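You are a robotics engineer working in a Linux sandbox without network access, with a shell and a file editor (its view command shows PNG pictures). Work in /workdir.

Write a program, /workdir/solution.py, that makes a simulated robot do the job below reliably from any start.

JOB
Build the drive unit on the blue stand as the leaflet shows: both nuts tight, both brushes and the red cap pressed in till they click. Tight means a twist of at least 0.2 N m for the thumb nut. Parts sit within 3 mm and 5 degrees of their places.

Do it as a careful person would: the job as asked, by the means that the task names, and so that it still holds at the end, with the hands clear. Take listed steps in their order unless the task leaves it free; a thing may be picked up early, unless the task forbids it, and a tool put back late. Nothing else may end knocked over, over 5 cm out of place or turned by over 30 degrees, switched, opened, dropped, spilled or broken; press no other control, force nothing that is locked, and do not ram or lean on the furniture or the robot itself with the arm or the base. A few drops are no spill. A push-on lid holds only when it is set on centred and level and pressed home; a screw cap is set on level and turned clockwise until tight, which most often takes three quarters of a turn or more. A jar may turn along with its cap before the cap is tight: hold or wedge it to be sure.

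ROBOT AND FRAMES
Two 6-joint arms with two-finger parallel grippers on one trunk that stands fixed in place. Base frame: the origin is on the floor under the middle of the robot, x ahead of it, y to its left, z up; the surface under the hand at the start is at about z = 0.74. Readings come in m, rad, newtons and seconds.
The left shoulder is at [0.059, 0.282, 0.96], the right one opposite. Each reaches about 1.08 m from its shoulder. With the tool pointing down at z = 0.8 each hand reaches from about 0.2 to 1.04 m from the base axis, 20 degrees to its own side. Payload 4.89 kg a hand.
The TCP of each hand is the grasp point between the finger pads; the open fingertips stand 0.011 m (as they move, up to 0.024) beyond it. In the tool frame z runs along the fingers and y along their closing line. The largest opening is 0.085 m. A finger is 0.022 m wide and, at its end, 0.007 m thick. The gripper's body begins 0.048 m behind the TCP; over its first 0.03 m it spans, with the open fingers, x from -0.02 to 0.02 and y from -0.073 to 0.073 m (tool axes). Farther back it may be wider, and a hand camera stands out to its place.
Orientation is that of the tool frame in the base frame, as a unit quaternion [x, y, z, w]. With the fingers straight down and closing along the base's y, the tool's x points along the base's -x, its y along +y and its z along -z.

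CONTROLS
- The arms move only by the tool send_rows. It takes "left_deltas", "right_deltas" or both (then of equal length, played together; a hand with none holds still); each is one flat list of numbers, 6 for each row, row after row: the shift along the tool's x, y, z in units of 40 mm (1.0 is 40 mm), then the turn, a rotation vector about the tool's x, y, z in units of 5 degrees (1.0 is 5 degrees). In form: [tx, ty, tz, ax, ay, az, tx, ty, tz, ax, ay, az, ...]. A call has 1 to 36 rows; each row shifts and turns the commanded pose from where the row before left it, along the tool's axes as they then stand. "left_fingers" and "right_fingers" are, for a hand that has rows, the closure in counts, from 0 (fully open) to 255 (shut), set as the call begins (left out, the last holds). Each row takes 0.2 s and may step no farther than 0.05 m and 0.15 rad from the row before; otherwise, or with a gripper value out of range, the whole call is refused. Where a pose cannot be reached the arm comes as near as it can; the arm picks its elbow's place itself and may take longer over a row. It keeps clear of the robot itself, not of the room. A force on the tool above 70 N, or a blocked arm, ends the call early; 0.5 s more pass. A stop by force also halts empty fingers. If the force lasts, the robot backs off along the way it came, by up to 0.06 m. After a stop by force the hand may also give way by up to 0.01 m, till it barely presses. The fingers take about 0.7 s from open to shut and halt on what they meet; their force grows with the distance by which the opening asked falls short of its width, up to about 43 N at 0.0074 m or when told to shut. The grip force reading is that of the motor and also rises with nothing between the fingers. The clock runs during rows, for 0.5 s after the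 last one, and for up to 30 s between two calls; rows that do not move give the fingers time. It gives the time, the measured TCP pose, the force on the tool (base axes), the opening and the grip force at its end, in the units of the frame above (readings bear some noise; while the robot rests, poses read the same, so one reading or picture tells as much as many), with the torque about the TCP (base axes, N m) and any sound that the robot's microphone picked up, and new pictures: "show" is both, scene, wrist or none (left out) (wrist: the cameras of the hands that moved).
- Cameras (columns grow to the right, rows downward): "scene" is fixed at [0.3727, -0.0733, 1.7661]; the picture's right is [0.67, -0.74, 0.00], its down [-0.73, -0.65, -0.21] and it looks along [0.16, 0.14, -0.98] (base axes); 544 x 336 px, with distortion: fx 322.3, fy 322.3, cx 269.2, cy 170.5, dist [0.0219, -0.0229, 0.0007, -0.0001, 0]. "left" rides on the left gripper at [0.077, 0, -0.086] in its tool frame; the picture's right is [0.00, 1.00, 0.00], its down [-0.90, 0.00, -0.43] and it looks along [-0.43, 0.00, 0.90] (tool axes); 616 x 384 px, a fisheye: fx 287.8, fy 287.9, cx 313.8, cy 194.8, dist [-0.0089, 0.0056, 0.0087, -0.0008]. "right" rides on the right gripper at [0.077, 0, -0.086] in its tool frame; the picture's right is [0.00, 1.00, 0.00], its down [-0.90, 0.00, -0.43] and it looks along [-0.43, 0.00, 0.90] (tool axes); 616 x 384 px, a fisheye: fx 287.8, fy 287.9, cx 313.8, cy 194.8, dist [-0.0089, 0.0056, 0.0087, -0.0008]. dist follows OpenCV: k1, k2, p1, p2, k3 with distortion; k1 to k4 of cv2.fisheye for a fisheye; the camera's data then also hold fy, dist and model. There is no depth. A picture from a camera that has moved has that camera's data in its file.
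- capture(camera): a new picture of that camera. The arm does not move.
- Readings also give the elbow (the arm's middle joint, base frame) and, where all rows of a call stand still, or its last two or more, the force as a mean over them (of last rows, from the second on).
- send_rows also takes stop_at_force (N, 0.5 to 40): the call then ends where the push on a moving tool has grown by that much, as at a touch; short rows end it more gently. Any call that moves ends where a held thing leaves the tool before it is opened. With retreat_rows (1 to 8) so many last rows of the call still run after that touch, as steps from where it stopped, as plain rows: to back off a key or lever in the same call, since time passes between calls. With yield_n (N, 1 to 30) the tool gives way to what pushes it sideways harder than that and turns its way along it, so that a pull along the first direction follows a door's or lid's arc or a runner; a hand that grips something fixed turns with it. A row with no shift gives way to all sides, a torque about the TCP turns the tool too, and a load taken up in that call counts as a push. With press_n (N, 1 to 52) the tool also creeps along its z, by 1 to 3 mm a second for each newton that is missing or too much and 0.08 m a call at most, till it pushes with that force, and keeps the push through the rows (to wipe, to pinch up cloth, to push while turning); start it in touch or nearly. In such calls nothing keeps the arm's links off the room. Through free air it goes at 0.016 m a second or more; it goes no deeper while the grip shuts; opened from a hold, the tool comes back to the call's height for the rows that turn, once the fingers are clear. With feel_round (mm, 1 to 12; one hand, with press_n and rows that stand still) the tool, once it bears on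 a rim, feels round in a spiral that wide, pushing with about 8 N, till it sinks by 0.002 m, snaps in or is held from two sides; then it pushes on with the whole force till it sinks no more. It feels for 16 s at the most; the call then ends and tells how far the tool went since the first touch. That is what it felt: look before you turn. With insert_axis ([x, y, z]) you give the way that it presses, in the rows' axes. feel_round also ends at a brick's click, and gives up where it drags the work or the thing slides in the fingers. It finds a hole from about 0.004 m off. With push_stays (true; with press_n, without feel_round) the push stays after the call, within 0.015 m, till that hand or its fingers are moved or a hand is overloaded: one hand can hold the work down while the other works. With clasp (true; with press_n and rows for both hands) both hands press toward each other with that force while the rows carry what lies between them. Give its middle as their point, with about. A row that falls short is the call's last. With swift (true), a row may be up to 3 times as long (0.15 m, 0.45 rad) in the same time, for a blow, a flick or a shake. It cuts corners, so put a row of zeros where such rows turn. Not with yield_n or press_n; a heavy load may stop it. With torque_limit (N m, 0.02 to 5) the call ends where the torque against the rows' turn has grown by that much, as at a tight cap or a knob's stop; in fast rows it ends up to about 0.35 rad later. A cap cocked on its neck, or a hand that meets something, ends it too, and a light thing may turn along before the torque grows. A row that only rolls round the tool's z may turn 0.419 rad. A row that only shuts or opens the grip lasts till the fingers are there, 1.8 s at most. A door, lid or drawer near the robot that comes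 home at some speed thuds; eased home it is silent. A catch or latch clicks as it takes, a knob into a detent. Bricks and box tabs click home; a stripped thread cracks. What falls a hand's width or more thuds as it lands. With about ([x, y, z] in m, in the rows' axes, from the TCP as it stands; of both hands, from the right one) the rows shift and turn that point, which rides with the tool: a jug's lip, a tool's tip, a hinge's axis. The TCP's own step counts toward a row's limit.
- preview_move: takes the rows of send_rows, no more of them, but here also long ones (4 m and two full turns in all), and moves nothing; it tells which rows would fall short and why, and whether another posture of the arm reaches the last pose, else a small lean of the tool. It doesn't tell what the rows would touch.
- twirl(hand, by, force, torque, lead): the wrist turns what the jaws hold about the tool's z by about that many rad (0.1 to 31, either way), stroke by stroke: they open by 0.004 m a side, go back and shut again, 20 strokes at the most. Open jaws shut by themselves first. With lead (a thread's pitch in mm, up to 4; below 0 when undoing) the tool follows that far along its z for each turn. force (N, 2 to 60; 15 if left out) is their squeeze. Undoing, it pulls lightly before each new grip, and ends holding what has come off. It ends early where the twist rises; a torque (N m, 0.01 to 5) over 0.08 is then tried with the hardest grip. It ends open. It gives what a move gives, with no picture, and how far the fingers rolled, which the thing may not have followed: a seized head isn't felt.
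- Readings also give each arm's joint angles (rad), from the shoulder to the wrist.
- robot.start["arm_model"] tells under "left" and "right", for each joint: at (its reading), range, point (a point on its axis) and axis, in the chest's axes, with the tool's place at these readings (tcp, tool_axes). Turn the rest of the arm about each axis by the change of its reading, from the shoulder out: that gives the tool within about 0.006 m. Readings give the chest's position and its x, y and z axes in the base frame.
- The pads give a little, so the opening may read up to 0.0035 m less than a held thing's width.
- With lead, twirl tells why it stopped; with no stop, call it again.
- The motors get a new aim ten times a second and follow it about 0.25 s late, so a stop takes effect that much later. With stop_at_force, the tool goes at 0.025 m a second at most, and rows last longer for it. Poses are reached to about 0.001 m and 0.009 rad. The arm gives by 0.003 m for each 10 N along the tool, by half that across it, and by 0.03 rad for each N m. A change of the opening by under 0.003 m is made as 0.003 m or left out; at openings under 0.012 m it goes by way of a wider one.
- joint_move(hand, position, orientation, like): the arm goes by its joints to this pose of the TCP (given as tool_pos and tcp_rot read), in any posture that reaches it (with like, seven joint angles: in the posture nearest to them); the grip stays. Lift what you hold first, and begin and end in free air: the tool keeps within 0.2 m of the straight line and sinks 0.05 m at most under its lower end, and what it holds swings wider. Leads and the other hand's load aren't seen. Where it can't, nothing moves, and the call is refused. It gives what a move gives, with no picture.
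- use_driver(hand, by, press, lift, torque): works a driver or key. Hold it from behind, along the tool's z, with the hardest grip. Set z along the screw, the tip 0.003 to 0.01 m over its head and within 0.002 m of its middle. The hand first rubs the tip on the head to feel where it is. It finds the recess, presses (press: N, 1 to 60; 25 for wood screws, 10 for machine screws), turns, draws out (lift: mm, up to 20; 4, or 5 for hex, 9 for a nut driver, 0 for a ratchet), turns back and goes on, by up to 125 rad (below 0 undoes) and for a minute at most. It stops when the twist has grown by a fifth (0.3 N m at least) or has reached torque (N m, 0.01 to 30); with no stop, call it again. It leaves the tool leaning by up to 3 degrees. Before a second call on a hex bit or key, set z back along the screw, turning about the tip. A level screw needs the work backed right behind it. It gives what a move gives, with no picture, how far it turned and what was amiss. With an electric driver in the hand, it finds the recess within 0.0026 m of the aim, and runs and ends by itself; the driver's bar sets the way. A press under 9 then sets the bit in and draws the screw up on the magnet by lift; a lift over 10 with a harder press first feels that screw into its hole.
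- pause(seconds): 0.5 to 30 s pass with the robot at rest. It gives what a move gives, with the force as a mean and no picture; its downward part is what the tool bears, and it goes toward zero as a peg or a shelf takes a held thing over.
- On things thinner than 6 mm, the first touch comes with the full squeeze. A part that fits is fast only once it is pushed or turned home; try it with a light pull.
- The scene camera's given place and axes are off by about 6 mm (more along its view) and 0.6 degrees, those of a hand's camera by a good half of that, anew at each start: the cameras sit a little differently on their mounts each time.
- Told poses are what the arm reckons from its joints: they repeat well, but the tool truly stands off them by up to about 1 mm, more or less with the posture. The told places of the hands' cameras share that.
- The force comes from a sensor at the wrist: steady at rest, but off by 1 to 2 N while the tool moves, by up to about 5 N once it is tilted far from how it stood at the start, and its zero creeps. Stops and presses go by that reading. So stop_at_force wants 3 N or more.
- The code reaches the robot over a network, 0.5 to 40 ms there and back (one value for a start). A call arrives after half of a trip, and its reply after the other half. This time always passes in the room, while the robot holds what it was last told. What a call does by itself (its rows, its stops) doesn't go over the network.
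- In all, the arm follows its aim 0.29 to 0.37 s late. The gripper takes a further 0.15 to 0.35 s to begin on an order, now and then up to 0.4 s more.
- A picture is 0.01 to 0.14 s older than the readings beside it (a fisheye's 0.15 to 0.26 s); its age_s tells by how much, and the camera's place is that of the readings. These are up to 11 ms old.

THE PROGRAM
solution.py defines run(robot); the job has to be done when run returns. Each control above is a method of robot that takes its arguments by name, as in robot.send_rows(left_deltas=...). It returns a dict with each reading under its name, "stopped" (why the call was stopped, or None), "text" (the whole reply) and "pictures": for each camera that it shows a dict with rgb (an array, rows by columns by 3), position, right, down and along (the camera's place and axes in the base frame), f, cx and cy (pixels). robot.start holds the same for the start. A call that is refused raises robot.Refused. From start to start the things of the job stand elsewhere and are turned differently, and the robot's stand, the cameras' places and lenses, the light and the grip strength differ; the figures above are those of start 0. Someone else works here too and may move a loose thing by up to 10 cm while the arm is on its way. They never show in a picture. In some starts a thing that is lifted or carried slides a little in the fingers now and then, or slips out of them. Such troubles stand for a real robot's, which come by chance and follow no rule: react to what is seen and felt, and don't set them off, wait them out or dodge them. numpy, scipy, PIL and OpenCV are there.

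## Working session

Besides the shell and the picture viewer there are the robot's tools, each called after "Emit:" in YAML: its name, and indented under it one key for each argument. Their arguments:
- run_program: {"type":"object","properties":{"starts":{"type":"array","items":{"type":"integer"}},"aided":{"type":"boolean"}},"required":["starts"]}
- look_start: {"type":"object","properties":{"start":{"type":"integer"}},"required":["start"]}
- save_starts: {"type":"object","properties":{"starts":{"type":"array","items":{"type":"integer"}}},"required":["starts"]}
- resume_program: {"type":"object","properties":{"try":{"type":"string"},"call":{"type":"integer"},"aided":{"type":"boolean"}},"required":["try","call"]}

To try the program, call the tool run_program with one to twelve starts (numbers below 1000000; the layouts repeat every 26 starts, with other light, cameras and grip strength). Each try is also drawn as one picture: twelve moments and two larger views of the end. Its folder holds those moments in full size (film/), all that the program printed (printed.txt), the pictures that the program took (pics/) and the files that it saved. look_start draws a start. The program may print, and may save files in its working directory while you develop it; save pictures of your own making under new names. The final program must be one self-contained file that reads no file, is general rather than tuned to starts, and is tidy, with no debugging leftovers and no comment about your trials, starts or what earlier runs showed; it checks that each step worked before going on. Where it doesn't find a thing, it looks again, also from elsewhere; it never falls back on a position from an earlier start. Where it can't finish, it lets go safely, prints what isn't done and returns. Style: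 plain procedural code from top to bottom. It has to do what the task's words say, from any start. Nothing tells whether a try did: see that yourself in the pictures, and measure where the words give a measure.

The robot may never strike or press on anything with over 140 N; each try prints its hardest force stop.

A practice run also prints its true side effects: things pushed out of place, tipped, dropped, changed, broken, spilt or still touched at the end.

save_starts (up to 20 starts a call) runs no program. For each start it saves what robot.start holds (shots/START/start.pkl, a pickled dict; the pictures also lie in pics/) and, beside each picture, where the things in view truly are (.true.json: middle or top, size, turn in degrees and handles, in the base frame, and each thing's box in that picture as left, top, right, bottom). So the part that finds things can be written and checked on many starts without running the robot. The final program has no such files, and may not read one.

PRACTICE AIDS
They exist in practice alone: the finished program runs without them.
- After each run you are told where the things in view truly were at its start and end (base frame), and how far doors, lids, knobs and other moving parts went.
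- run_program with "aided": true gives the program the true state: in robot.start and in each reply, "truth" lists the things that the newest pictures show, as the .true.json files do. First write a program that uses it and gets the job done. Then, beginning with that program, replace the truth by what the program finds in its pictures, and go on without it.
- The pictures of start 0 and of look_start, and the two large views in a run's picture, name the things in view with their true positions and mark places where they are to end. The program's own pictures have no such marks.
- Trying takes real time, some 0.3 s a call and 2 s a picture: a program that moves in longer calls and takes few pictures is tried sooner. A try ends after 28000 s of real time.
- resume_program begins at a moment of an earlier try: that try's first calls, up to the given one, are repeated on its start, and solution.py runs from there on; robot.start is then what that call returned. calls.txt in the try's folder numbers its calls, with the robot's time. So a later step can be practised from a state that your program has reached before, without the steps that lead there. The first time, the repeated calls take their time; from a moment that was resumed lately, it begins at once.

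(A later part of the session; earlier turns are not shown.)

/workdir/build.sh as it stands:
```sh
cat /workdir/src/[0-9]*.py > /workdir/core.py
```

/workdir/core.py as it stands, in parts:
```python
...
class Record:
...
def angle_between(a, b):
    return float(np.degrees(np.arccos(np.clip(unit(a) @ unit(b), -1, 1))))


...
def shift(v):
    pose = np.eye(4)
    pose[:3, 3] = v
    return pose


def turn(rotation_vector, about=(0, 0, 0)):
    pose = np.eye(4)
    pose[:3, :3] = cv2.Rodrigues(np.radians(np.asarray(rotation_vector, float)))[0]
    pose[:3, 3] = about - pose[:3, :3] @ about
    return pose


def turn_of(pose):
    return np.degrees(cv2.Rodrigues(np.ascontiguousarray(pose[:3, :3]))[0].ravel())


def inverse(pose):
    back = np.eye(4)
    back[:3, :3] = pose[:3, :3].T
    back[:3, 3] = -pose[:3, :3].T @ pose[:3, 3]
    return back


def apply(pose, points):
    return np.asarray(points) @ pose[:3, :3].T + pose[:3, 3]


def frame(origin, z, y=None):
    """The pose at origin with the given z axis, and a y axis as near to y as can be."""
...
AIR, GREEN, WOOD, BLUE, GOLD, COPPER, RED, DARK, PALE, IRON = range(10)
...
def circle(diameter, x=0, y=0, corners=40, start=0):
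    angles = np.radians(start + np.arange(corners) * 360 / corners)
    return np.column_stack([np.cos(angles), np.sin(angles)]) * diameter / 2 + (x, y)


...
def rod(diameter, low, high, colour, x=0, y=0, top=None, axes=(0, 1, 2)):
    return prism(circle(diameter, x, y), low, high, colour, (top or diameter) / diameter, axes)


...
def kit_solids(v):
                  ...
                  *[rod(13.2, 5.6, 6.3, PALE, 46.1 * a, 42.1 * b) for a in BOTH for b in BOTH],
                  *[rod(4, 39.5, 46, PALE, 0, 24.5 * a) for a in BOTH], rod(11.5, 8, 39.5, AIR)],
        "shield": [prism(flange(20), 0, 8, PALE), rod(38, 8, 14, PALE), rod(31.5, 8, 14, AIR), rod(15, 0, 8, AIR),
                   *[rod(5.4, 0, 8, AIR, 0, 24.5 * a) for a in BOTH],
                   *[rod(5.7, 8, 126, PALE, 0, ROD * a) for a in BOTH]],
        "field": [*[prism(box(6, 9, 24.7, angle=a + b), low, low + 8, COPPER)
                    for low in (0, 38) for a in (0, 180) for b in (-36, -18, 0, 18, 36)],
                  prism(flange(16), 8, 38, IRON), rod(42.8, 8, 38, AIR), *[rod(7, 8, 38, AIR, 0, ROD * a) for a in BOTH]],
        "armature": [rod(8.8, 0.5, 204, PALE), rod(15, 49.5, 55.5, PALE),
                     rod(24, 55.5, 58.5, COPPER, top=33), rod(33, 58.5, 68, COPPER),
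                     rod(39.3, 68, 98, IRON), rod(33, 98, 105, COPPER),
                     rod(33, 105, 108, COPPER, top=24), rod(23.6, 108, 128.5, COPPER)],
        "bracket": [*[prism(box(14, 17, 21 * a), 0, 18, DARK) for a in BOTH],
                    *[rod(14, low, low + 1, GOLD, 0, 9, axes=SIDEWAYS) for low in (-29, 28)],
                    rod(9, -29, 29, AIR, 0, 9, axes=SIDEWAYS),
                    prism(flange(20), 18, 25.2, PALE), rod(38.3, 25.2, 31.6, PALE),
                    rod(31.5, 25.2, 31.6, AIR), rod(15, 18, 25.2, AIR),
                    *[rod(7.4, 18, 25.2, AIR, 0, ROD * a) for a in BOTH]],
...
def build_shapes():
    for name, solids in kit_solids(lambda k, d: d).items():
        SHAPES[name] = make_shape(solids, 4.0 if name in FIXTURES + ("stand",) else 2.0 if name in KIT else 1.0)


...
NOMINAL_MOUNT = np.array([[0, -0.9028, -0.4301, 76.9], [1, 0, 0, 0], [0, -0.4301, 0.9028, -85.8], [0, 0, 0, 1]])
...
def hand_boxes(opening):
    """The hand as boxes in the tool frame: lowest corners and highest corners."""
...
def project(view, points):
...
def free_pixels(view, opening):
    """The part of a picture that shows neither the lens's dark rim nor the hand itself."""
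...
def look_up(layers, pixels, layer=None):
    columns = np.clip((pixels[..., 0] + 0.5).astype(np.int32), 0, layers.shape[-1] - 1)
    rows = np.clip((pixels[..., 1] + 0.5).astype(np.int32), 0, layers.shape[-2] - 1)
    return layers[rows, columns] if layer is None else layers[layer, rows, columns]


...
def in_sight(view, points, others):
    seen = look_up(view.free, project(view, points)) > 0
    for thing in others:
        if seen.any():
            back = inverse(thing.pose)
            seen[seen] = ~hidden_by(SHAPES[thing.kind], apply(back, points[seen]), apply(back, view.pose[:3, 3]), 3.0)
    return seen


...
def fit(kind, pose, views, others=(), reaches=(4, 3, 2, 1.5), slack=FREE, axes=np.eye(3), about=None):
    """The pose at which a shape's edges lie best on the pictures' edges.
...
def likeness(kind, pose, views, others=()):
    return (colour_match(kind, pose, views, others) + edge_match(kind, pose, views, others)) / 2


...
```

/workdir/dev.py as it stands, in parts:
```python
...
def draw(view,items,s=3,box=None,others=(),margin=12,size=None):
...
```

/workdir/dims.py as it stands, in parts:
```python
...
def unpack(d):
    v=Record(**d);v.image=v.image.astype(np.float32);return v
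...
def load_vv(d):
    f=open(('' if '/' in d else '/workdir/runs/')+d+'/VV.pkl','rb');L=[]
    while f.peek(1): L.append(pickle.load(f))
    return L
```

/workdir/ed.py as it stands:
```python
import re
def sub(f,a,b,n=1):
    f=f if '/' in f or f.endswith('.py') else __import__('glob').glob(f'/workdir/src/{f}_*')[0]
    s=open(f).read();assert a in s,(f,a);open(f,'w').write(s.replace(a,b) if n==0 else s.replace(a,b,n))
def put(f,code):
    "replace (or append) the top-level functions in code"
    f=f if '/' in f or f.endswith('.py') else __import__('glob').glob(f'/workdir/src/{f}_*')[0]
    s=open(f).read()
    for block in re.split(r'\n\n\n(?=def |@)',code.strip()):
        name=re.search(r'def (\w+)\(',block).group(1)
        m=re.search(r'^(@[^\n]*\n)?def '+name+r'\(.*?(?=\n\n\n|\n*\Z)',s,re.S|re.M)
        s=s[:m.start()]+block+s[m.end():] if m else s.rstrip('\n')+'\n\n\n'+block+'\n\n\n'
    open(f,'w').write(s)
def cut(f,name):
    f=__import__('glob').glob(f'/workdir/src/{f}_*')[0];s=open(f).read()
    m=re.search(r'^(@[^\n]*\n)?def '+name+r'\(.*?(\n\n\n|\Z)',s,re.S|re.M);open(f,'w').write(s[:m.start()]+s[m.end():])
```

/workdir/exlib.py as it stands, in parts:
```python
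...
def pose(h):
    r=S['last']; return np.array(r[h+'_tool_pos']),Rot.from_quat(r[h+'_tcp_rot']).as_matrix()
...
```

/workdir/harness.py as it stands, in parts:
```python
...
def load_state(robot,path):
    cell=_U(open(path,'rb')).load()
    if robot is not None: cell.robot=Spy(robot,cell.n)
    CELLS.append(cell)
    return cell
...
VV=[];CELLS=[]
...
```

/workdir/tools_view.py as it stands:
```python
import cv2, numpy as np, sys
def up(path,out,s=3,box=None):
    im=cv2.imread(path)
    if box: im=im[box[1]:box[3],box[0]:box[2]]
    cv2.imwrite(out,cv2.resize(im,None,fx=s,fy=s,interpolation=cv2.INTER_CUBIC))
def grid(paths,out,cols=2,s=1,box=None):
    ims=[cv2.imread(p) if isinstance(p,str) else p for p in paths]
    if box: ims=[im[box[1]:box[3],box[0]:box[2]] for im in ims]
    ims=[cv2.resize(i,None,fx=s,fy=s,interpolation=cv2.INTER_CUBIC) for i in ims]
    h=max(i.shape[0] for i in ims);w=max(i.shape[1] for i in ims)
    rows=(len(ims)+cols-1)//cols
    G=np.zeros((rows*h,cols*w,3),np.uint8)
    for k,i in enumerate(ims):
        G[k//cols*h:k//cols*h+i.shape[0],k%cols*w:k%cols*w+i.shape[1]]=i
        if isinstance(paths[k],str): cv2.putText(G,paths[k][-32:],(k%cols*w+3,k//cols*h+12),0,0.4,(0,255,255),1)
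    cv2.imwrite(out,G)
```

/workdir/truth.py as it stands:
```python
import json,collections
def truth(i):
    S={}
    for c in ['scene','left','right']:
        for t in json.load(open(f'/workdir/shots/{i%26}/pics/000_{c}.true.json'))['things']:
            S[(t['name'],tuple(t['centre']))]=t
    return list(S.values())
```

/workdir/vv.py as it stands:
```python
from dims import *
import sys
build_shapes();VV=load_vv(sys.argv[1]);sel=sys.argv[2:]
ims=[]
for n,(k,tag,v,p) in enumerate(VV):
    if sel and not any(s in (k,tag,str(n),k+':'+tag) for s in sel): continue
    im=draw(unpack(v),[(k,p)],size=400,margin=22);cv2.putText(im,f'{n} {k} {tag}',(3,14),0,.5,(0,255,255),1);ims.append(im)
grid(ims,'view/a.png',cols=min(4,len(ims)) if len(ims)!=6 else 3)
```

```bash
cd /workdir; grep -l "left the tool" runs/*/printed.txt; grep -B2 "left the tool" runs/0[12][0-5]*/printed.txt runs/01[6-9]*/printed.txt | cut -c1-220; cat dims.py dev.py | cut -c1-260; python3 vv.py runs/026_start0 5 6 7 22 23 24 65 66 2>&1 | tail -3
```

```text
runs/009_start13/printed.txt
runs/013_start20/printed.txt
runs/016_start20/printed.txt
runs/020_start20/printed.txt
runs/026_start0/printed.txt
runs/026_start14/printed.txt
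runs/026_start4/printed.txt
runs/026_start7/printed.txt
runs/013_start20/printed.txt-  File "solution.py", line 900, in move
runs/013_start20/printed.txt-    raise Setback(f"the {hand.name} arm was stopped: {stopped}")
runs/013_start20/printed.txt:<run_path>.Setback: the left arm was stopped: stopped in row 5 (left hand): the held thing left the tool; the commanded pose is now the measured one
--
runs/020_start20/printed.txt-   18 [ 0.83 -1.63 -3.01] -50 (array([654.,   0., 899.]), 0, 24.0) 403 F[ 1.1 -2.3  5.8] Tz0.10 o24.5 
runs/020_start20/printed.txt-   19 [ 0.97 -1.86 -3.21] -50 (array([654.,   0., 898.]), 0, -78.0) 406 F[ 1.9 -3.4  5.9] Tz0.11 o24.7 
runs/020_start20/printed.txt:['clock: 799.2', 'stopped in row 5 (left hand): the held thing left the tool; the commanded pose is now the measured one'] [-0.07 -0.11  0.  ]
--
runs/016_start20/printed.txt-  File "solution.py", line 902, in move
runs/016_start20/printed.txt-    raise Setback(f"the {hand.name} arm was stopped: {stopped}")
runs/016_start20/printed.txt:<run_path>.Setback: the left arm was stopped: stopped in row 5 (left hand): the held thing left the tool; the commanded pose is now the measured one
from dev import *
import json
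PAR=json.load(open('/workdir/par.json')) if os.path.exists('/workdir/par.json') else {}
def solids(kind,P):
    return kit_solids(lambda k,d:P.get(k,d))[kind]
DEF={}
kit_solids(lambda k,d:DEF.setdefault(k,d))
def shape_jac(kind,keys):
    sp=4.0 if kind=='stand' else 2.0
    b=SHAPES[kind]=make_shape(solids(kind,PAR),sp)
    feat=lambda s:np.c_[s.points,6*s.faces[0],6*s.faces[1]]
    D=[]
    for k in keys:
        s=make_shape(solids(kind,{**PAR,k:PAR.get(k,DEF[k])+0.05}),sp)
        _,j=cKDTree(feat(s)).query(feat(b));d=s.points[j]-b.points
        d-=b.tangents*np.sum(d*b.tangents,1,keepdims=True);d[norm(d)>0.11]=0;D.append(d/0.05)
    return b,np.array(D)
def save(): json.dump({k:round(float(v),2) for k,v in PAR.items()},open('/workdir/par.json','w'))
def all_shapes():
    for k in kit_solids(lambda k,d:d): SHAPES[k]=make_shape(solids(k,PAR),4.0 if k in FIXTURES+('stand',) else 2.0)
np.set_printoptions(precision=2,suppress=True,linewidth=200)
def unpack(d):
    v=Record(**d);v.image=v.image.astype(np.float32);return v
def close_sets():
    I=[]
    for i in (7,15,20,2):
        for t,V,TT in pickle.load(open(f'/workdir/runs/010_start{i}/D.pkl','rb'))['parts']:
            I.append((i,NAME.get(t['name'],t['name']),t,V))
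    return I
def truth_poses(kind,t):
    c=np.array(t['centre'])*1000;m=SHAPES[kind].middle
    if t['tilt']<3: return [shift(c)@turn(t['yaw']*Z)@shift(-m)]
    if t['tilt']>170: return [shift(c)@turn(180*X)@shift(-m)]
    if kind=='armature': return [shift(c)@turn((t['yaw']+a)*Z)@turn(t['tilt']*X)@shift(-m) for a in range(0,360,3)]
    return [shift(c)@turn(t['tilt']*heading(a))@turn(t['yaw']*Z)@shift(-m) for a in range(0,360,15)]
def fit_dims(kind,keys,I,rounds=5):
    "I: list of [pose,views,slack]"
    for it in range(rounds):
        sh,D=shape_jac(kind,keys);n=len(keys);H=np.eye(n)*3;g=np.zeros(n);reach=(4,3,2.5,2,2,2,2,2)[it]
        for ins in I:
            s,W,slack=ins;s=ins[0]=fit(kind,s,W,slack=slack,reaches=(reach,));A=[];M=[];C=[]
            for view in W:
                ch=visible_edges(sh,s,view,most=600)
                if not len(ch): continue
                rows,mi,cl=edge_equations(sh,s,view,ch,reach,apply(s,sh.middle))
                A.append(np.c_[np.einsum('kij,ij->ik',D[:,ch]@s[:3,:3].T,rows[:,:3]),rows]);M.append(mi);C.append(cl/(1+(mi/(0.6*reach))**2)**2)
            A,M,C=map(np.concatenate,(A,M,C));N=(A.T*C)@A;r=(A.T*C)@M
            K=N[:n,n:]@np.linalg.inv(N[n:,n:]+np.diag(4/np.square(slack)));H+=N[:n,:n]-K@N[n:,:n];g+=r[:n]-K@r[n:]
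        d=np.linalg.solve(H,g)
        for k,x in zip(keys,d): PAR[k]=PAR.get(k,DEF[k])+1.3*x
    print(kind,{k:round(float(PAR[k]),1) for k in keys},[round(edge_match(kind,s,W),2) for s,W,_ in I])
def instances(kind):
    I=[]
    for i,k,t,V in close_sets():
        if k!=kind: continue
        W=[unpack(v) for v in V];p=max(truth_poses(k,t),key=lambda p:edge_match(k,p,W[:2]))
        slack=FREE
        if t['tilt']<3 and abs(t['foot_top_z'][0]-0.74)<0.001: p[2,3]=740;slack=FLAT
        I.append([fit(k,p,W,slack=slack),W,slack])
    return I
def survey(i):
    M,T,D=pickle.load(open('/workdir/cache.pkl','rb'))[i];V=raw_views(i,M)[:24]
    for v,d in zip(V,D): v.pose=shift(d)@v.pose
    return V,T
exec(open('/workdir/harness.py').read())
def offline_survey(d):
    cell=load_state(None,sorted(glob.glob(d+'/state_*.pkl'),key=lambda s:int(s.split('_')[-1][:-4]))[0]);V=[unpack(v) for v in pickle.load(open(d+'/V.pkl','rb'))]
    cell.things=[cell.stand];core.survey_views=lambda c:V;keep={};nc=core.note_clutter;core.LOG.clear()
    def spy(cell,volume,*a): keep['v']=volume;nc(cell,volume,*a)
    core.note_clutter=spy;core.survey(cell);core.note_clutter=nc
    return cell,V,keep['v']
def map_image(cell,vol):
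    im=np.einsum('kij,kc->ijc',vol.cells[:9,0]/255,COL)*(0.45+0.55*cell.area.allowed[...,None])
    im=cv2.resize(im.astype(np.uint8),None,fx=2,fy=2)
    for p in cell.clutter:
        q=(p[:2]-vol.places[0,0]).astype(int)
        if 0<=q[0]<im.shape[0] and 0<=q[1]<im.shape[1]: im[q[0],q[1]]=(255,255,0)
    for t in cell.things:
        q=(middle_of(t)[:2]-vol.places[0,0]).astype(int);cv2.circle(im,(int(q[1]),int(q[0])),4,(255,0,255),-1)
    return im[::-1,::-1]
def load_vv(d):
    f=open(('' if '/' in d else '/workdir/runs/')+d+'/VV.pkl','rb');L=[]
    while f.peek(1): L.append(pickle.load(f))
    return L
import os; os.environ['OPENBLAS_NUM_THREADS']='1'; os.system('sh /workdir/build.sh')
from core import *
import core, cam, pickle, time, glob
from truth import truth
from tools_view import grid
NAME={'end shield':'shield','field stack':'field','motor armature':'armature','brush bracket':'bracket','ball bearing':'bearing','thick washer':'washer','shaft collar':'collar','cooling fan':'fan','belt pulley':'pulley','thumb nut':'nut','carbon brush':'brush'
def raw_views(i,mounts=None):
    "survey+calibration views; tcp reconstructed from told camera pose"
    V=[]
    for p in cam.dataset(i):
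        R=cam.Rc(p)@NOMINAL_MOUNT[:3,:3].T
        v=make_view(p,Record(name=p['hand'],pose=shift(p['position']*1000-R@NOMINAL_MOUNT[:3,3]),opening=85,tint=None,mount=mounts[p['hand']] if mounts else NOMINAL_MOUNT));v.file=p['file'];V.append(v)
    for W in (V[24:31],V[31:]):
        t=bench_tint(W)
        for v in V:
            if v.hand==W[0].hand: v.tint=t
    return V
def draw(view,items,s=3,box=None,others=(),margin=12,size=None):
    "items: (kind,pose); returns BGR crop with edge dots"
    P=[]
    for kind,pose in items:
        sh=SHAPES[kind];ch=visible_edges(sh,pose,view,others,most=500);P.append(project(view,apply(pose,sh.points[ch])))
    if box is None:
        A=np.vstack([project(view,apply(p,SHAPES[k].corners)) for k,p in items]);c=(A.min(0)+A.max(0))/2;r=(A.max(0)-A.min(0)).max()/2+margin
        box=[int(x) for x in (*(c-r),*(c+r))]
    if size: s=size/max(box[2]-box[0],box[3]-box[1])
    M=np.array([[s,0,-s*box[0]],[0,s,-s*box[1]]],float)
    im=cv2.warpAffine(view.image,M,(int(s*(box[2]-box[0])),int(s*(box[3]-box[1]))),flags=cv2.INTER_CUBIC)
    im=np.clip(im,0,255).astype(np.uint8)[:,:,::-1].copy()
    for k,p in enumerate(P):
        for q in p: cv2.circle(im,(int(round((q[0]-box[0])*s)),int(round((q[1]-box[1])*s))),1 if s>2 else 0,[(255,0,255),(0,0,255),(255,255,0),(0,255,0)][k%4],-1)
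    return im
def rough_stand(V):
    B=[]
    for v in V[:24]:
        im=v.image[:240];r,c=np.nonzero((im[...,2]>1.45*im[...,0]+10)&(im[...,2]>1.15*im[...,1]))
        if len(r):
            d=sight_lines(v,np.c_[c,r]);o=v.pose[:3,3];P=o+d*((755-o[2])/d[:,2:]);B.append(P[(P[:,0]<800)&(P[:,0]>450)&(abs(P[:,1]-30)<250)&(norm(P[:,:2]-o[:2])<170)])
    return np.median(np.concatenate(B),0)

COL=np.array([(255,0,255),(0,200,0),(40,80,130),(255,0,0),(0,230,230),(0,130,255),(0,0,255),(0,0,0),(255,255,255)],float)
def classes(v): return (np.einsum('kij,kc->ijc',colour_layers(v)/255,COL)*(0.4+0.6*v.free[...,None])).astype(np.uint8)
```

View /workdir/view/a.png

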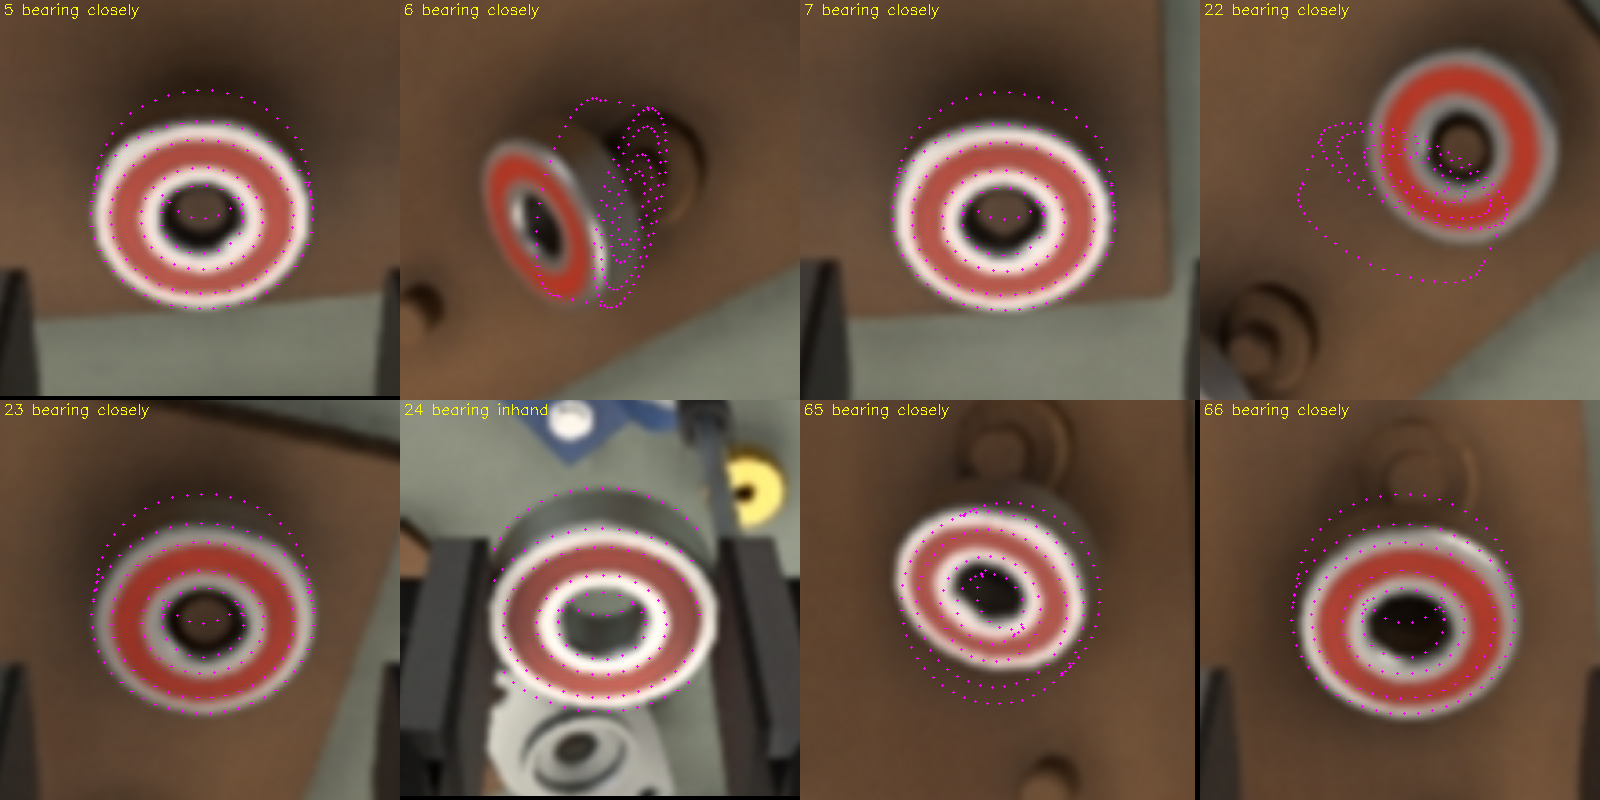

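```bash
cd /workdir; python3 vv.py runs/026_start4 25 26 27 30 33 37 39 40 2>&1 | tail -3
```

```text
(no output)
```

View /workdir/view/a.png

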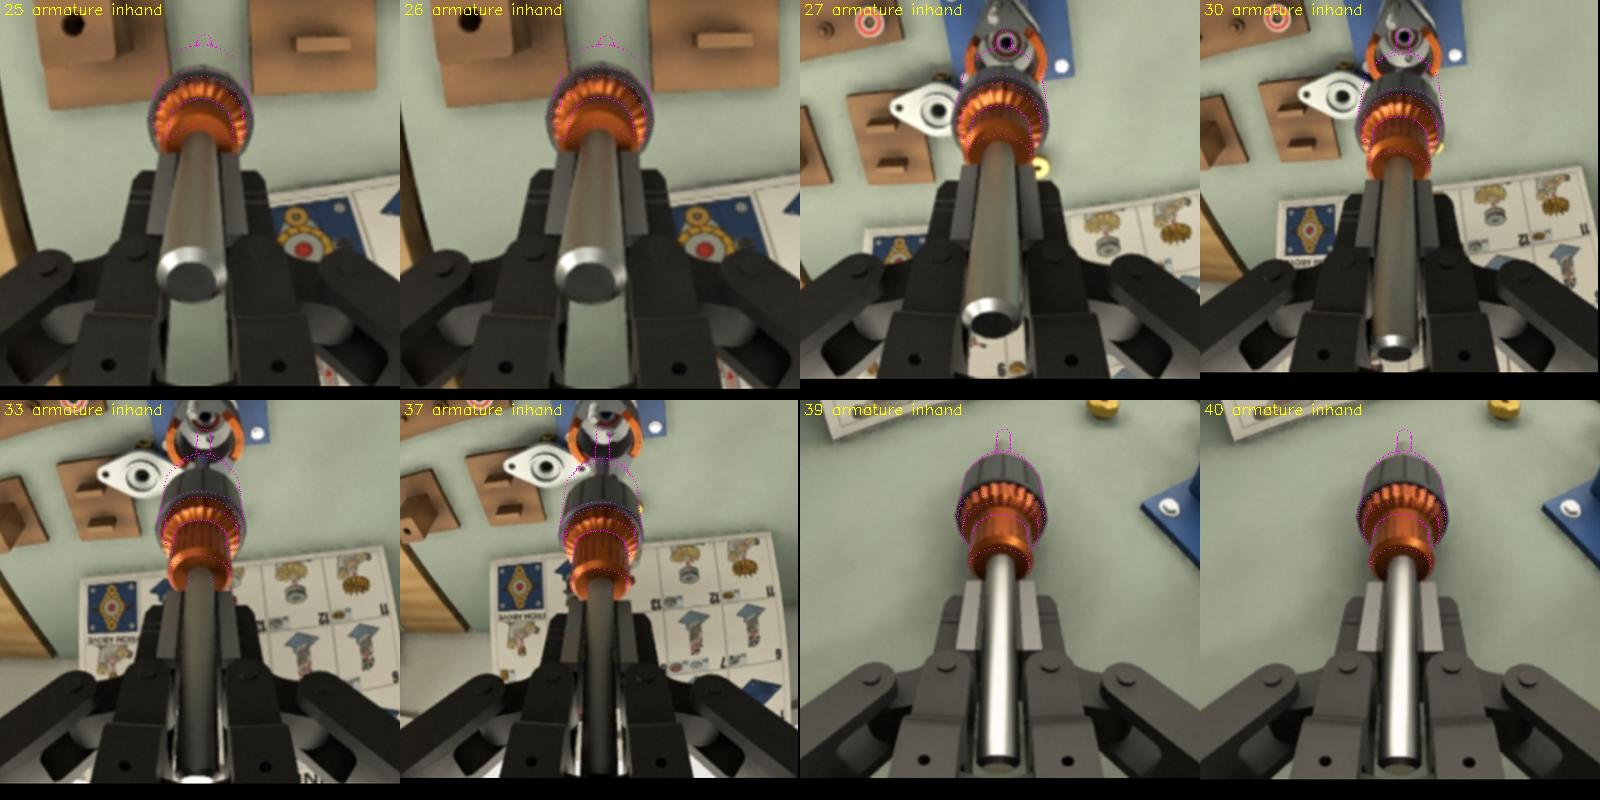

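```bash
cd /workdir; cat > e.py <<'E'
from ed import *
put(30,'''def free_pixels(view, boxes):
    """The part of a picture that shows neither the lens's dark rim nor the given boxes of the hand."""
    free = np.zeros(view.image.shape[:2], np.uint8)
    cv2.circle(free, tuple(int(c) for c in view.centre), int(1.07 * view.focal[0]), 1, -1)
    free[:3], free[-3:], free[:, :3], free[:, -3:] = 0, 0, 0, 0
    for low, high in boxes:
        pixels = project(view, apply(view.tool, list(itertools.product(*zip(low, high)))))
        cv2.fillConvexPoly(free, cv2.convexHull(np.round(pixels).astype(np.int32)), 0)
    return free


def make_view(picture, hand):
    """A hand camera's picture with its pose. The camera's axes are told more finely than the tool's."""
    tool = shift(hand.pose[:3, 3])
    told = np.column_stack([picture["right"], picture["down"], picture["along"]])
    tool[:3, :3] = Rotation.from_matrix(told @ NOMINAL_MOUNT[:3, :3].T).as_matrix()
    fingers = np.stack(hand_boxes(hand.opening), 1)[:-3] + [[-0.7], [0.7]]
    view = Record(tool=tool, pose=tool @ hand.mount, tint=hand.tint, fingers=fingers if hand.held else None,
                  focal=np.array([picture["f"], picture["fy"]]), centre=np.array([picture["cx"], picture["cy"]]),
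                  distortion=np.array(picture["dist"], float), colours=None,
                  image=cv2.GaussianBlur(np.asarray(picture["rgb"], np.float32), (0, 0), 0.7))
    view.free = free_pixels(view, () if hand.held else fingers)
    return view


def behind_fingers(view, points):
    """A held part can show in front of the fingers, so here each line of sight is followed."""
    back = inverse(view.tool)
    eye = apply(back, view.pose[:3, 3])
    shares = (view.fingers - eye)[..., None] / (apply(back, points) - eye + 1e-9).T
    enter, leave = shares.min(1).max(1), shares.max(1).min(1)
    return np.any(enter < np.minimum(leave, 1), 0)
''')
sub(40,'''    seen = look_up(view.free, project(view, points)) > 0
''','''    seen = look_up(view.free, project(view, points)) > 0
    if view.fingers is not None:
        seen &= ~behind_fingers(view, points)
''')
sub(25,'''"armature": [rod(8.8, 0.5, 204, PALE), rod(15, 49.5, 55.5, PALE),
                     rod(24''','''"armature": [rod(8.8, 0.5, 128.5, PALE), rod(9.6, 128.5, 202.4, PALE), rod(9.6, 202.4, 204, PALE, top=7),
                     rod(15, 49.5, 55.5, PALE), rod(24''')
sub('dims.py','v=Record(**d);','v=Record(**{"fingers":None,**d});')
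E
python3 e.py; cat > t15.py <<'E'
from dims import *
import sys
build_shapes();VV=load_vv(sys.argv[1]);w=float(sys.argv[2]);ims=[]
def held(v,w):
    v=unpack(v);v.fingers=np.stack(hand_boxes(w), 1)[:-3] + [[-0.7], [0.7]];v.free=free_pixels(v,());return v
for n in map(int,sys.argv[3:]):
    k,tag,v,p=VV[n];v=held(v,w);pads=apply(v.tool,15*Z);axes=frame(pads,Z,v.tool[:3,1])[:3,:3];R=[];t=time.time()
    for sw in range(-15,16,5):
        for sl in (-8,-4,0,4,8):
            st=turn(sw*v.tool[:3,1],pads)@shift(sl*p[:3,2])
            q=fit(k,st@p,[v],(),(6,4,3,2,1.5),(3,.4,3,.7,5,3),axes,pads);R.append((likeness(k,q,[v]),sw,sl,q))
    R.sort(key=lambda r:-r[0]);print(n,f'{time.time()-t:.1f}s old {likeness(k,p,[v]):.2f} tilt {angle_between(p[:3,2],Z):.1f}',[(round(s,2),a,b,round(angle_between(q[:3,2],Z),1),apply(inverse(v.tool),q[:3,3]).round(1).tolist()) for s,a,b,q in R[:5]])
    ims.append(draw(v,[(k,R[0][3])],size=400,margin=22))
grid(ims,'view/a.png',cols=4)
E
python3 t15.py runs/026_start4 9.7 25 27 30 33 36 39
```

```text
Traceback (most recent call last):
  File "/workdir/e.py", line 2, in <module>
    put(30,'''def free_pixels(view, boxes):
    ~~~^^^^^^^^^^^^^^^^^^^^^^^^^^^^^^^^^^^^
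        """The part of a picture that shows neither the lens's dark rim nor the given boxes of the hand."""
        ^^^^^^^^^^^^^^^^^^^^^^^^^^^^^^^^^^^^^^^^^^^^^^^^^^^^^^^^^^^^^^^^^^^^^^^^^^^^^^^^^^^^^^^^^^^^^^^^^^^
    ...<29 lines>...
        return np.any(enter < np.minimum(leave, 1), 0)
        ^^^^^^^^^^^^^^^^^^^^^^^^^^^^^^^^^^^^^^^^^^^^^^
    ''')
    ^^^^
  File "/workdir/ed.py", line 7, in put
    f=f if '/' in f or f.endswith('.py') else __import__('glob').glob(f'/workdir/src/{f}_*')[0]
           ^^^^^^^^
TypeError: argument of type 'int' is not iterable
Traceback (most recent call last):
  File "/workdir/t15.py", line 7, in <module>
    k,tag,v,p=VV[n];v=held(v,w);pads=apply(v.tool,15*Z);axes=frame(pads,Z,v.tool[:3,1])[:3,:3];R=[];t=time.time()
                      ~~~~^^^^^
  File "/workdir/t15.py", line 5, in held
    v=unpack(v);v.fingers=np.stack(hand_boxes(w), 1)[:-3] + [[-0.7], [0.7]];v.free=free_pixels(v,());return v
                                                                                   ~~~~~~~~~~~^^^^^^
  File "/workdir/core.py", line 358, in free_pixels
    lows, highs = hand_boxes(opening)
                  ~~~~~~~~~~^^^^^^^^^
  File "/workdir/core.py", line 322, in hand_boxes
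    half, tip = opening / 2, tip_reach(opening)
                ~~~~~~~~^~~
TypeError: unsupported operand type(s) for /: 'tuple' and 'int'
```

View /workdir/view/a.png

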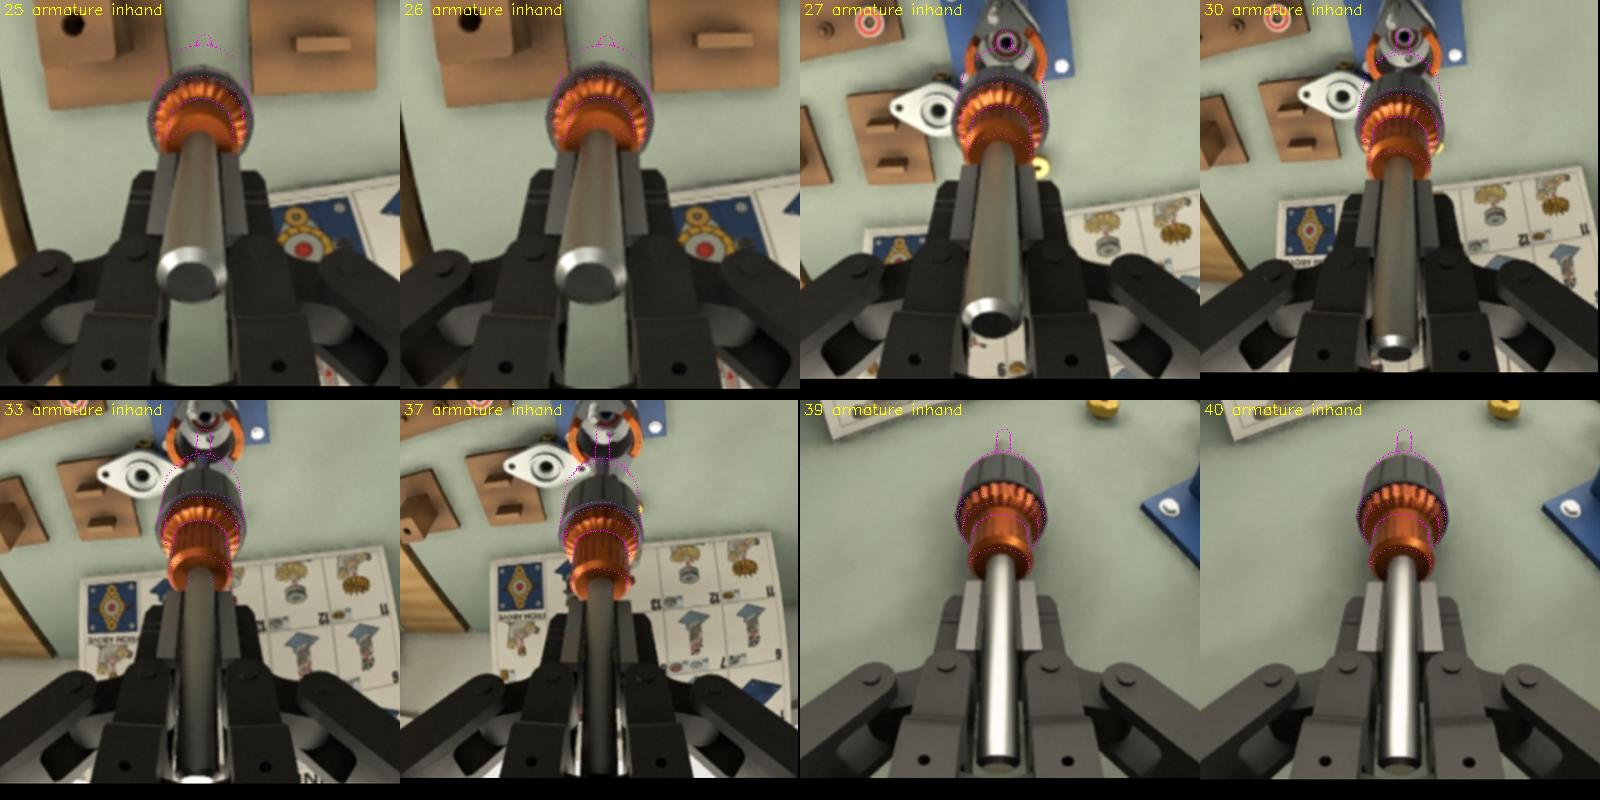

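```bash
cd /workdir; sed -i "s/f=f if '\/' in f or f.endswith('.py') else/f=f if isinstance(f,str) and ('\/' in f or f.endswith('.py')) else/" ed.py; python3 e.py; sed -i "s/Record(name=p\['hand'\],/Record(held=None,name=p['hand'],/; s/v.file=p\['file'\];/v.file=p['file'];v.hand=p['hand'];/" dev.py; python3 t15.py runs/026_start4 9.7 25 27 30 33 36 39
```

```text
25 1.4s old 0.47 tilt 15.0 [(np.float64(0.53), 0, 4, 14.1, [-2.8, 1.7, 160.5]), (np.float64(0.53), 0, 8, 15.2, [0.2, 1.5, 158.0]), (np.float64(0.52), 5, 8, 15.8, [1.3, 1.7, 158.1]), (np.float64(0.52), 5, 4, 16.2, [1.4, 1.6, 160.0]), (np.float64(0.47), 0, 0, 9.8, [-13.1, 2.8, 166.1])]
27 1.3s old 0.46 tilt 7.7 [(np.float64(0.5), 0, 0, 7.1, [13.4, 1.8, 164.3]), (np.float64(0.49), 0, 4, 4.2, [9.0, 2.3, 161.4]), (np.float64(0.46), 0, -4, 6.9, [12.4, 1.9, 167.0]), (np.float64(0.42), 5, 4, 12.7, [26.1, 2.1, 158.1]), (np.float64(0.42), 5, 8, 11.7, [24.7, 1.9, 156.7])]
30 1.5s old 0.49 tilt 8.9 [(np.float64(0.52), 0, 4, 7.7, [36.5, 1.2, 157.3]), (np.float64(0.48), 0, 0, 7.8, [35.6, 1.1, 160.6]), (np.float64(0.47), 0, -4, 9.0, [37.2, 0.9, 162.6]), (np.float64(0.47), 5, 4, 11.7, [44.2, 1.4, 153.8]), (np.float64(0.46), -10, -4, 1.2, [21.9, 1.7, 166.2])]
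33 1.7s old 0.49 tilt 3.6 [(np.float64(0.53), 0, 4, 1.6, [42.3, 1.9, 159.4]), (np.float64(0.5), 0, 0, 4.1, [46.2, 1.8, 160.2]), (np.float64(0.49), 10, 8, 9.4, [58.0, 1.1, 149.9]), (np.float64(0.49), 5, 4, 8.5, [55.9, 1.0, 153.0]), (np.float64(0.49), 5, 8, 9.1, [57.6, 1.0, 149.6])]
36 1.6s old 0.52 tilt 5.1 [(np.float64(0.55), 0, 0, 4.6, [63.9, 0.9, 150.6]), (np.float64(0.54), 0, 4, 4.5, [64.2, 0.9, 149.2]), (np.float64(0.53), -10, -4, 4.8, [43.7, -0.6, 164.2]), (np.float64(0.53), 5, 4, 5.0, [65.1, 1.3, 148.5]), (np.float64(0.53), -5, 0, 4.5, [45.2, -0.6, 160.5])]
39 1.5s old 0.56 tilt 78.3 [(np.float64(0.61), 0, 0, 73.6, [29.0, -1.0, 164.9]), (np.float64(0.59), 5, 4, 74.9, [31.9, -0.1, 161.3]), (np.float64(0.58), -5, -4, 73.8, [28.4, -1.4, 167.2]), (np.float64(0.56), 0, -4, 74.2, [28.9, -1.4, 167.6]), (np.float64(0.55), 5, -4, 83.0, [47.1, 2.6, 161.6])]
```

View /workdir/view/a.png

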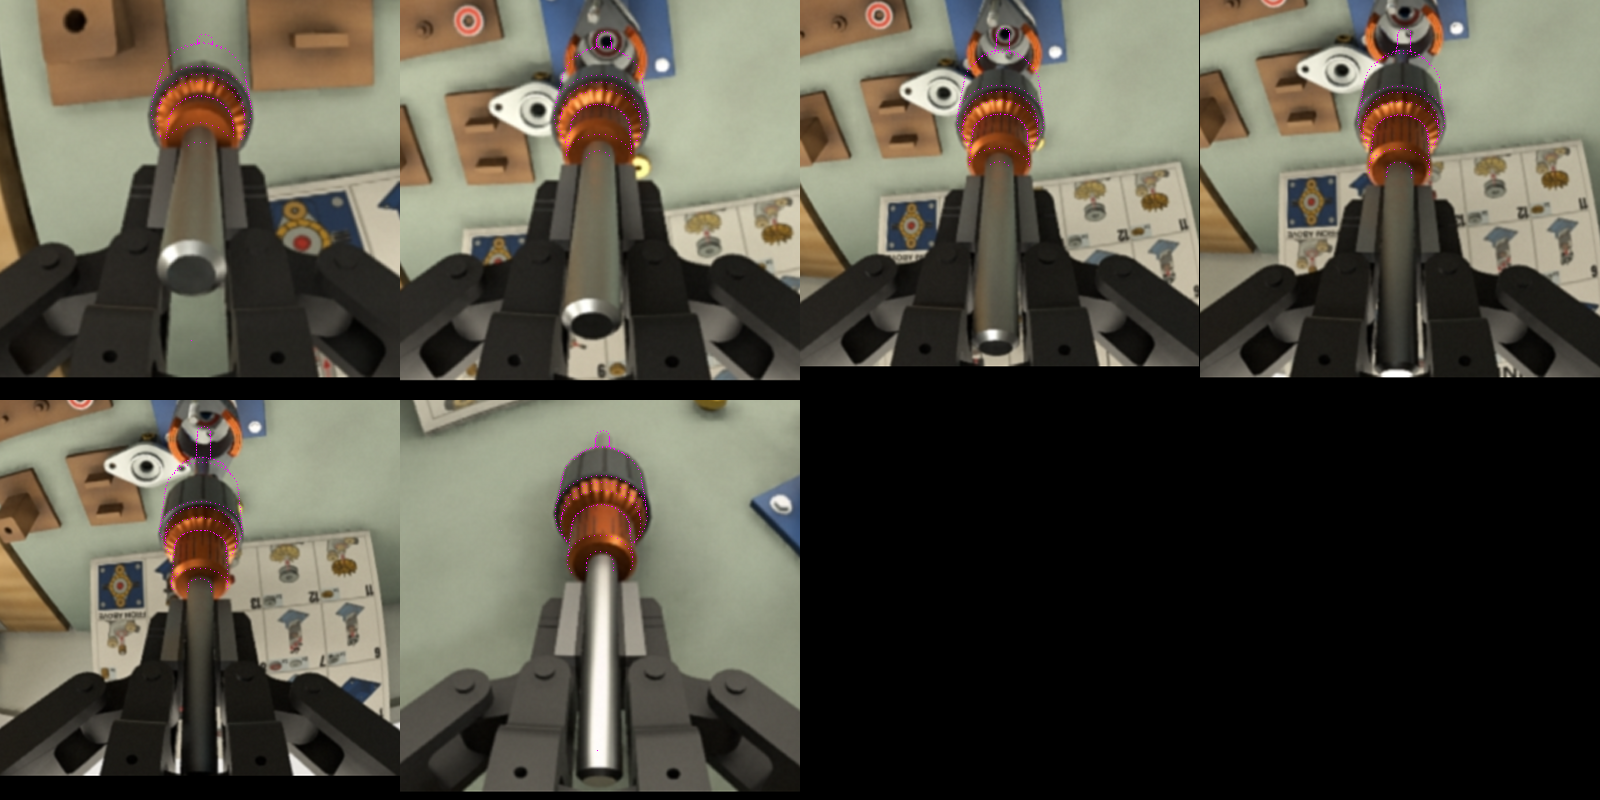

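```bash
cd /workdir; sed -i 's/range(-15,16,5)/range(-15,76,5)/; s/(-8,-4,0,4,8)/(0,)/; s/(round(s,2),a,b/(round(float(s),2),a,b/; s/turn(sw\*v.tool/turn(-sw*v.tool/' t15.py; python3 t15.py runs/026_start4 9.7 25 27 30 33 36 39
```

```text
25 0.6s old 0.47 tilt 15.0 [(0.47, 0, 0, 9.8, [-13.1, 2.8, 166.1]), (0.47, -5, 0, 18.1, [4.2, 1.3, 163.2]), (0.33, 15, 0, 1.8, [-36.3, -0.6, 160.1]), (0.32, 5, 0, 6.7, [-23.6, 3.2, 164.4]), (0.31, 20, 0, 3.7, [-49.7, 2.3, 156.9])]
27 0.6s old 0.46 tilt 7.7 [(0.5, 0, 0, 7.1, [13.4, 1.8, 164.3]), (0.4, -5, 0, 13.5, [27.3, 2.5, 161.6]), (0.35, 10, 0, 4.4, [-16.0, 4.6, 165.0]), (0.35, -10, 0, 19.8, [44.9, 2.2, 158.0]), (0.34, 15, 0, 7.4, [-26.3, -0.5, 163.3])]
30 0.9s old 0.49 tilt 8.9 [(0.48, 0, 0, 7.8, [35.6, 1.1, 160.6]), (0.45, 5, 0, 2.5, [25.3, 2.0, 163.5]), (0.43, -5, 0, 14.3, [49.3, 1.6, 154.5]), (0.36, 10, 0, 1.1, [18.7, 0.4, 162.6]), (0.36, 35, 0, 28.1, [-53.2, -1.7, 156.0])]
33 0.7s old 0.49 tilt 3.6 [(0.5, 0, 0, 4.1, [46.2, 1.8, 160.2]), (0.48, 5, 0, 4.1, [28.6, 0.7, 168.6]), (0.48, -5, 0, 9.1, [56.0, 1.8, 155.5]), (0.42, 20, 0, 18.6, [-11.4, 0.1, 169.6]), (0.41, 10, 0, 6.6, [18.7, 4.0, 167.1])]
36 0.8s old 0.52 tilt 5.1 [(0.55, 0, 0, 4.6, [63.9, 0.9, 150.6]), (0.53, 5, 0, 4.5, [45.2, -0.6, 160.5]), (0.49, 10, 0, 2.8, [46.8, -0.6, 159.0]), (0.44, -5, 0, 9.1, [72.3, 0.5, 145.9]), (0.3, 20, 0, 15.7, [11.4, 0.7, 165.7])]
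39 0.7s old 0.56 tilt 78.3 [(0.61, 0, 0, 73.6, [29.0, -1.0, 164.9]), (0.54, -5, 0, 82.6, [47.4, 3.0, 158.8]), (0.53, -10, 0, 83.9, [49.8, 3.4, 157.9]), (0.53, 5, 0, 78.1, [34.1, -1.0, 161.4]), (0.41, 25, 0, 54.6, [-26.5, 0.9, 163.9])]
```

```bash
cd /workdir; cat > t15.py <<'E'
from dims import *
import sys
build_shapes();VV=load_vv(sys.argv[1]);w=float(sys.argv[2]);ims=[]
cell=load_state(None,'runs/026_start4/state_208.pkl');g=cell.plan.grip;print(g.pitch,g.pads,apply(inverse(g.pose),g.pads),g.pose[:3,2])
def held(v,w):
    v=unpack(v);v.fingers=np.stack(hand_boxes(w), 1)[:-3] + [[-0.7], [0.7]];v.free=free_pixels(v,());return v
for n in map(int,sys.argv[3:]):
    k,tag,v,p=VV[n];v=held(v,w);pads=apply(v.tool,g.pads);axes=frame(pads,Z,v.tool[:3,1])[:3,:3];R=[];t=time.time();p=v.tool@g.pose
    for sw in range(0,91,5):
      for dx in (-8,0,8):
        for sl in (-16,-8,0,8):
            st=shift(dx*v.tool[:3,0])@turn(-sw*v.tool[:3,1],pads)@shift(sl*p[:3,2])
            q=fit(k,st@p,[v],(),(8,6,4,3,2,1.5),(5,.4,5,.7,8,3),axes,pads);R.append((likeness(k,q,[v]),sw,(dx,sl),q))
    R.sort(key=lambda r:-r[0]);print(n,f'{time.time()-t:.1f}s')
    for s,a,b,q in R[:5]: print('   ',round(float(s),2),a,b,'tilt',round(angle_between(q[:3,2],Z),1),'swing',turn_of(inverse(v.tool)@q@inverse(g.pose))[1].round(1),'pads in part',apply(inverse(q),pads))
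    ims.append(draw(v,[(k,R[0][3])],size=400,margin=22))
grid(ims,'view/a.png',cols=4)
E
python3 t15.py runs/026_start4 9.7 25 27 33 39
```

```text
-75 [ 0.    0.   18.64] [ -0.     0.   145.91] [-0.97  0.   -0.26]
25 8.2s
    0.68 85 (8, 0) tilt 0.9 swing -91.6 pads in part [ 11.78  -0.06 134.08]
    0.68 90 (8, 0) tilt 1.0 swing -91.7 pads in part [ 11.85  -0.06 133.85]
    0.66 90 (8, 8) tilt 0.7 swing -91.3 pads in part [ 11.86  -0.07 132.65]
    0.65 85 (8, -8) tilt 0.3 swing -90.8 pads in part [ 10.94  -0.13 137.51]
    0.64 90 (8, -8) tilt 0.3 swing -91.0 pads in part [ 11.18  -0.1  136.41]
27 7.6s
    0.6 80 (8, 0) tilt 6.9 swing -83.8 pads in part [ 11.88  -0.07 136.41]
    0.57 80 (8, 8) tilt 6.0 swing -83.0 pads in part [ 11.71  -0.15 135.5 ]
    0.54 80 (8, -8) tilt 5.8 swing -82.7 pads in part [ 10.61  -0.11 139.23]
    0.53 75 (8, 8) tilt 0.8 swing -77.4 pads in part [  8.27  -0.19 138.12]
    0.51 75 (8, 0) tilt 3.9 swing -80.9 pads in part [  9.74  -0.07 139.25]
33 7.4s
    0.64 70 (8, 8) tilt 7.5 swing -68.5 pads in part [ 11.49  -0.15 139.85]
    0.63 65 (8, 8) tilt 7.3 swing -68.3 pads in part [ 11.23  -0.13 140.09]
    0.62 60 (8, 8) tilt 7.2 swing -68.3 pads in part [ 11.19  -0.11 140.13]
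    0.62 65 (8, 0) tilt 7.1 swing -68.1 pads in part [ 10.54  -0.07 141.28]
    0.62 70 (8, 0) tilt 7.2 swing -68.2 pads in part [ 10.69  -0.08 141.1 ]
39 7.3s
    0.69 60 (8, 8) tilt 71.8 swing -67.7 pads in part [ 10.69  -0.23 142.05]
    0.69 65 (8, 8) tilt 71.7 swing -67.9 pads in part [ 10.92  -0.24 141.78]
    0.68 55 (8, 8) tilt 71.9 swing -67.7 pads in part [ 10.57  -0.23 142.23]
    0.68 70 (8, 8) tilt 71.6 swing -68.0 pads in part [ 11.07  -0.25 141.61]
    0.68 65 (8, 0) tilt 72.0 swing -67.6 pads in part [ 10.14  -0.22 142.99]
```

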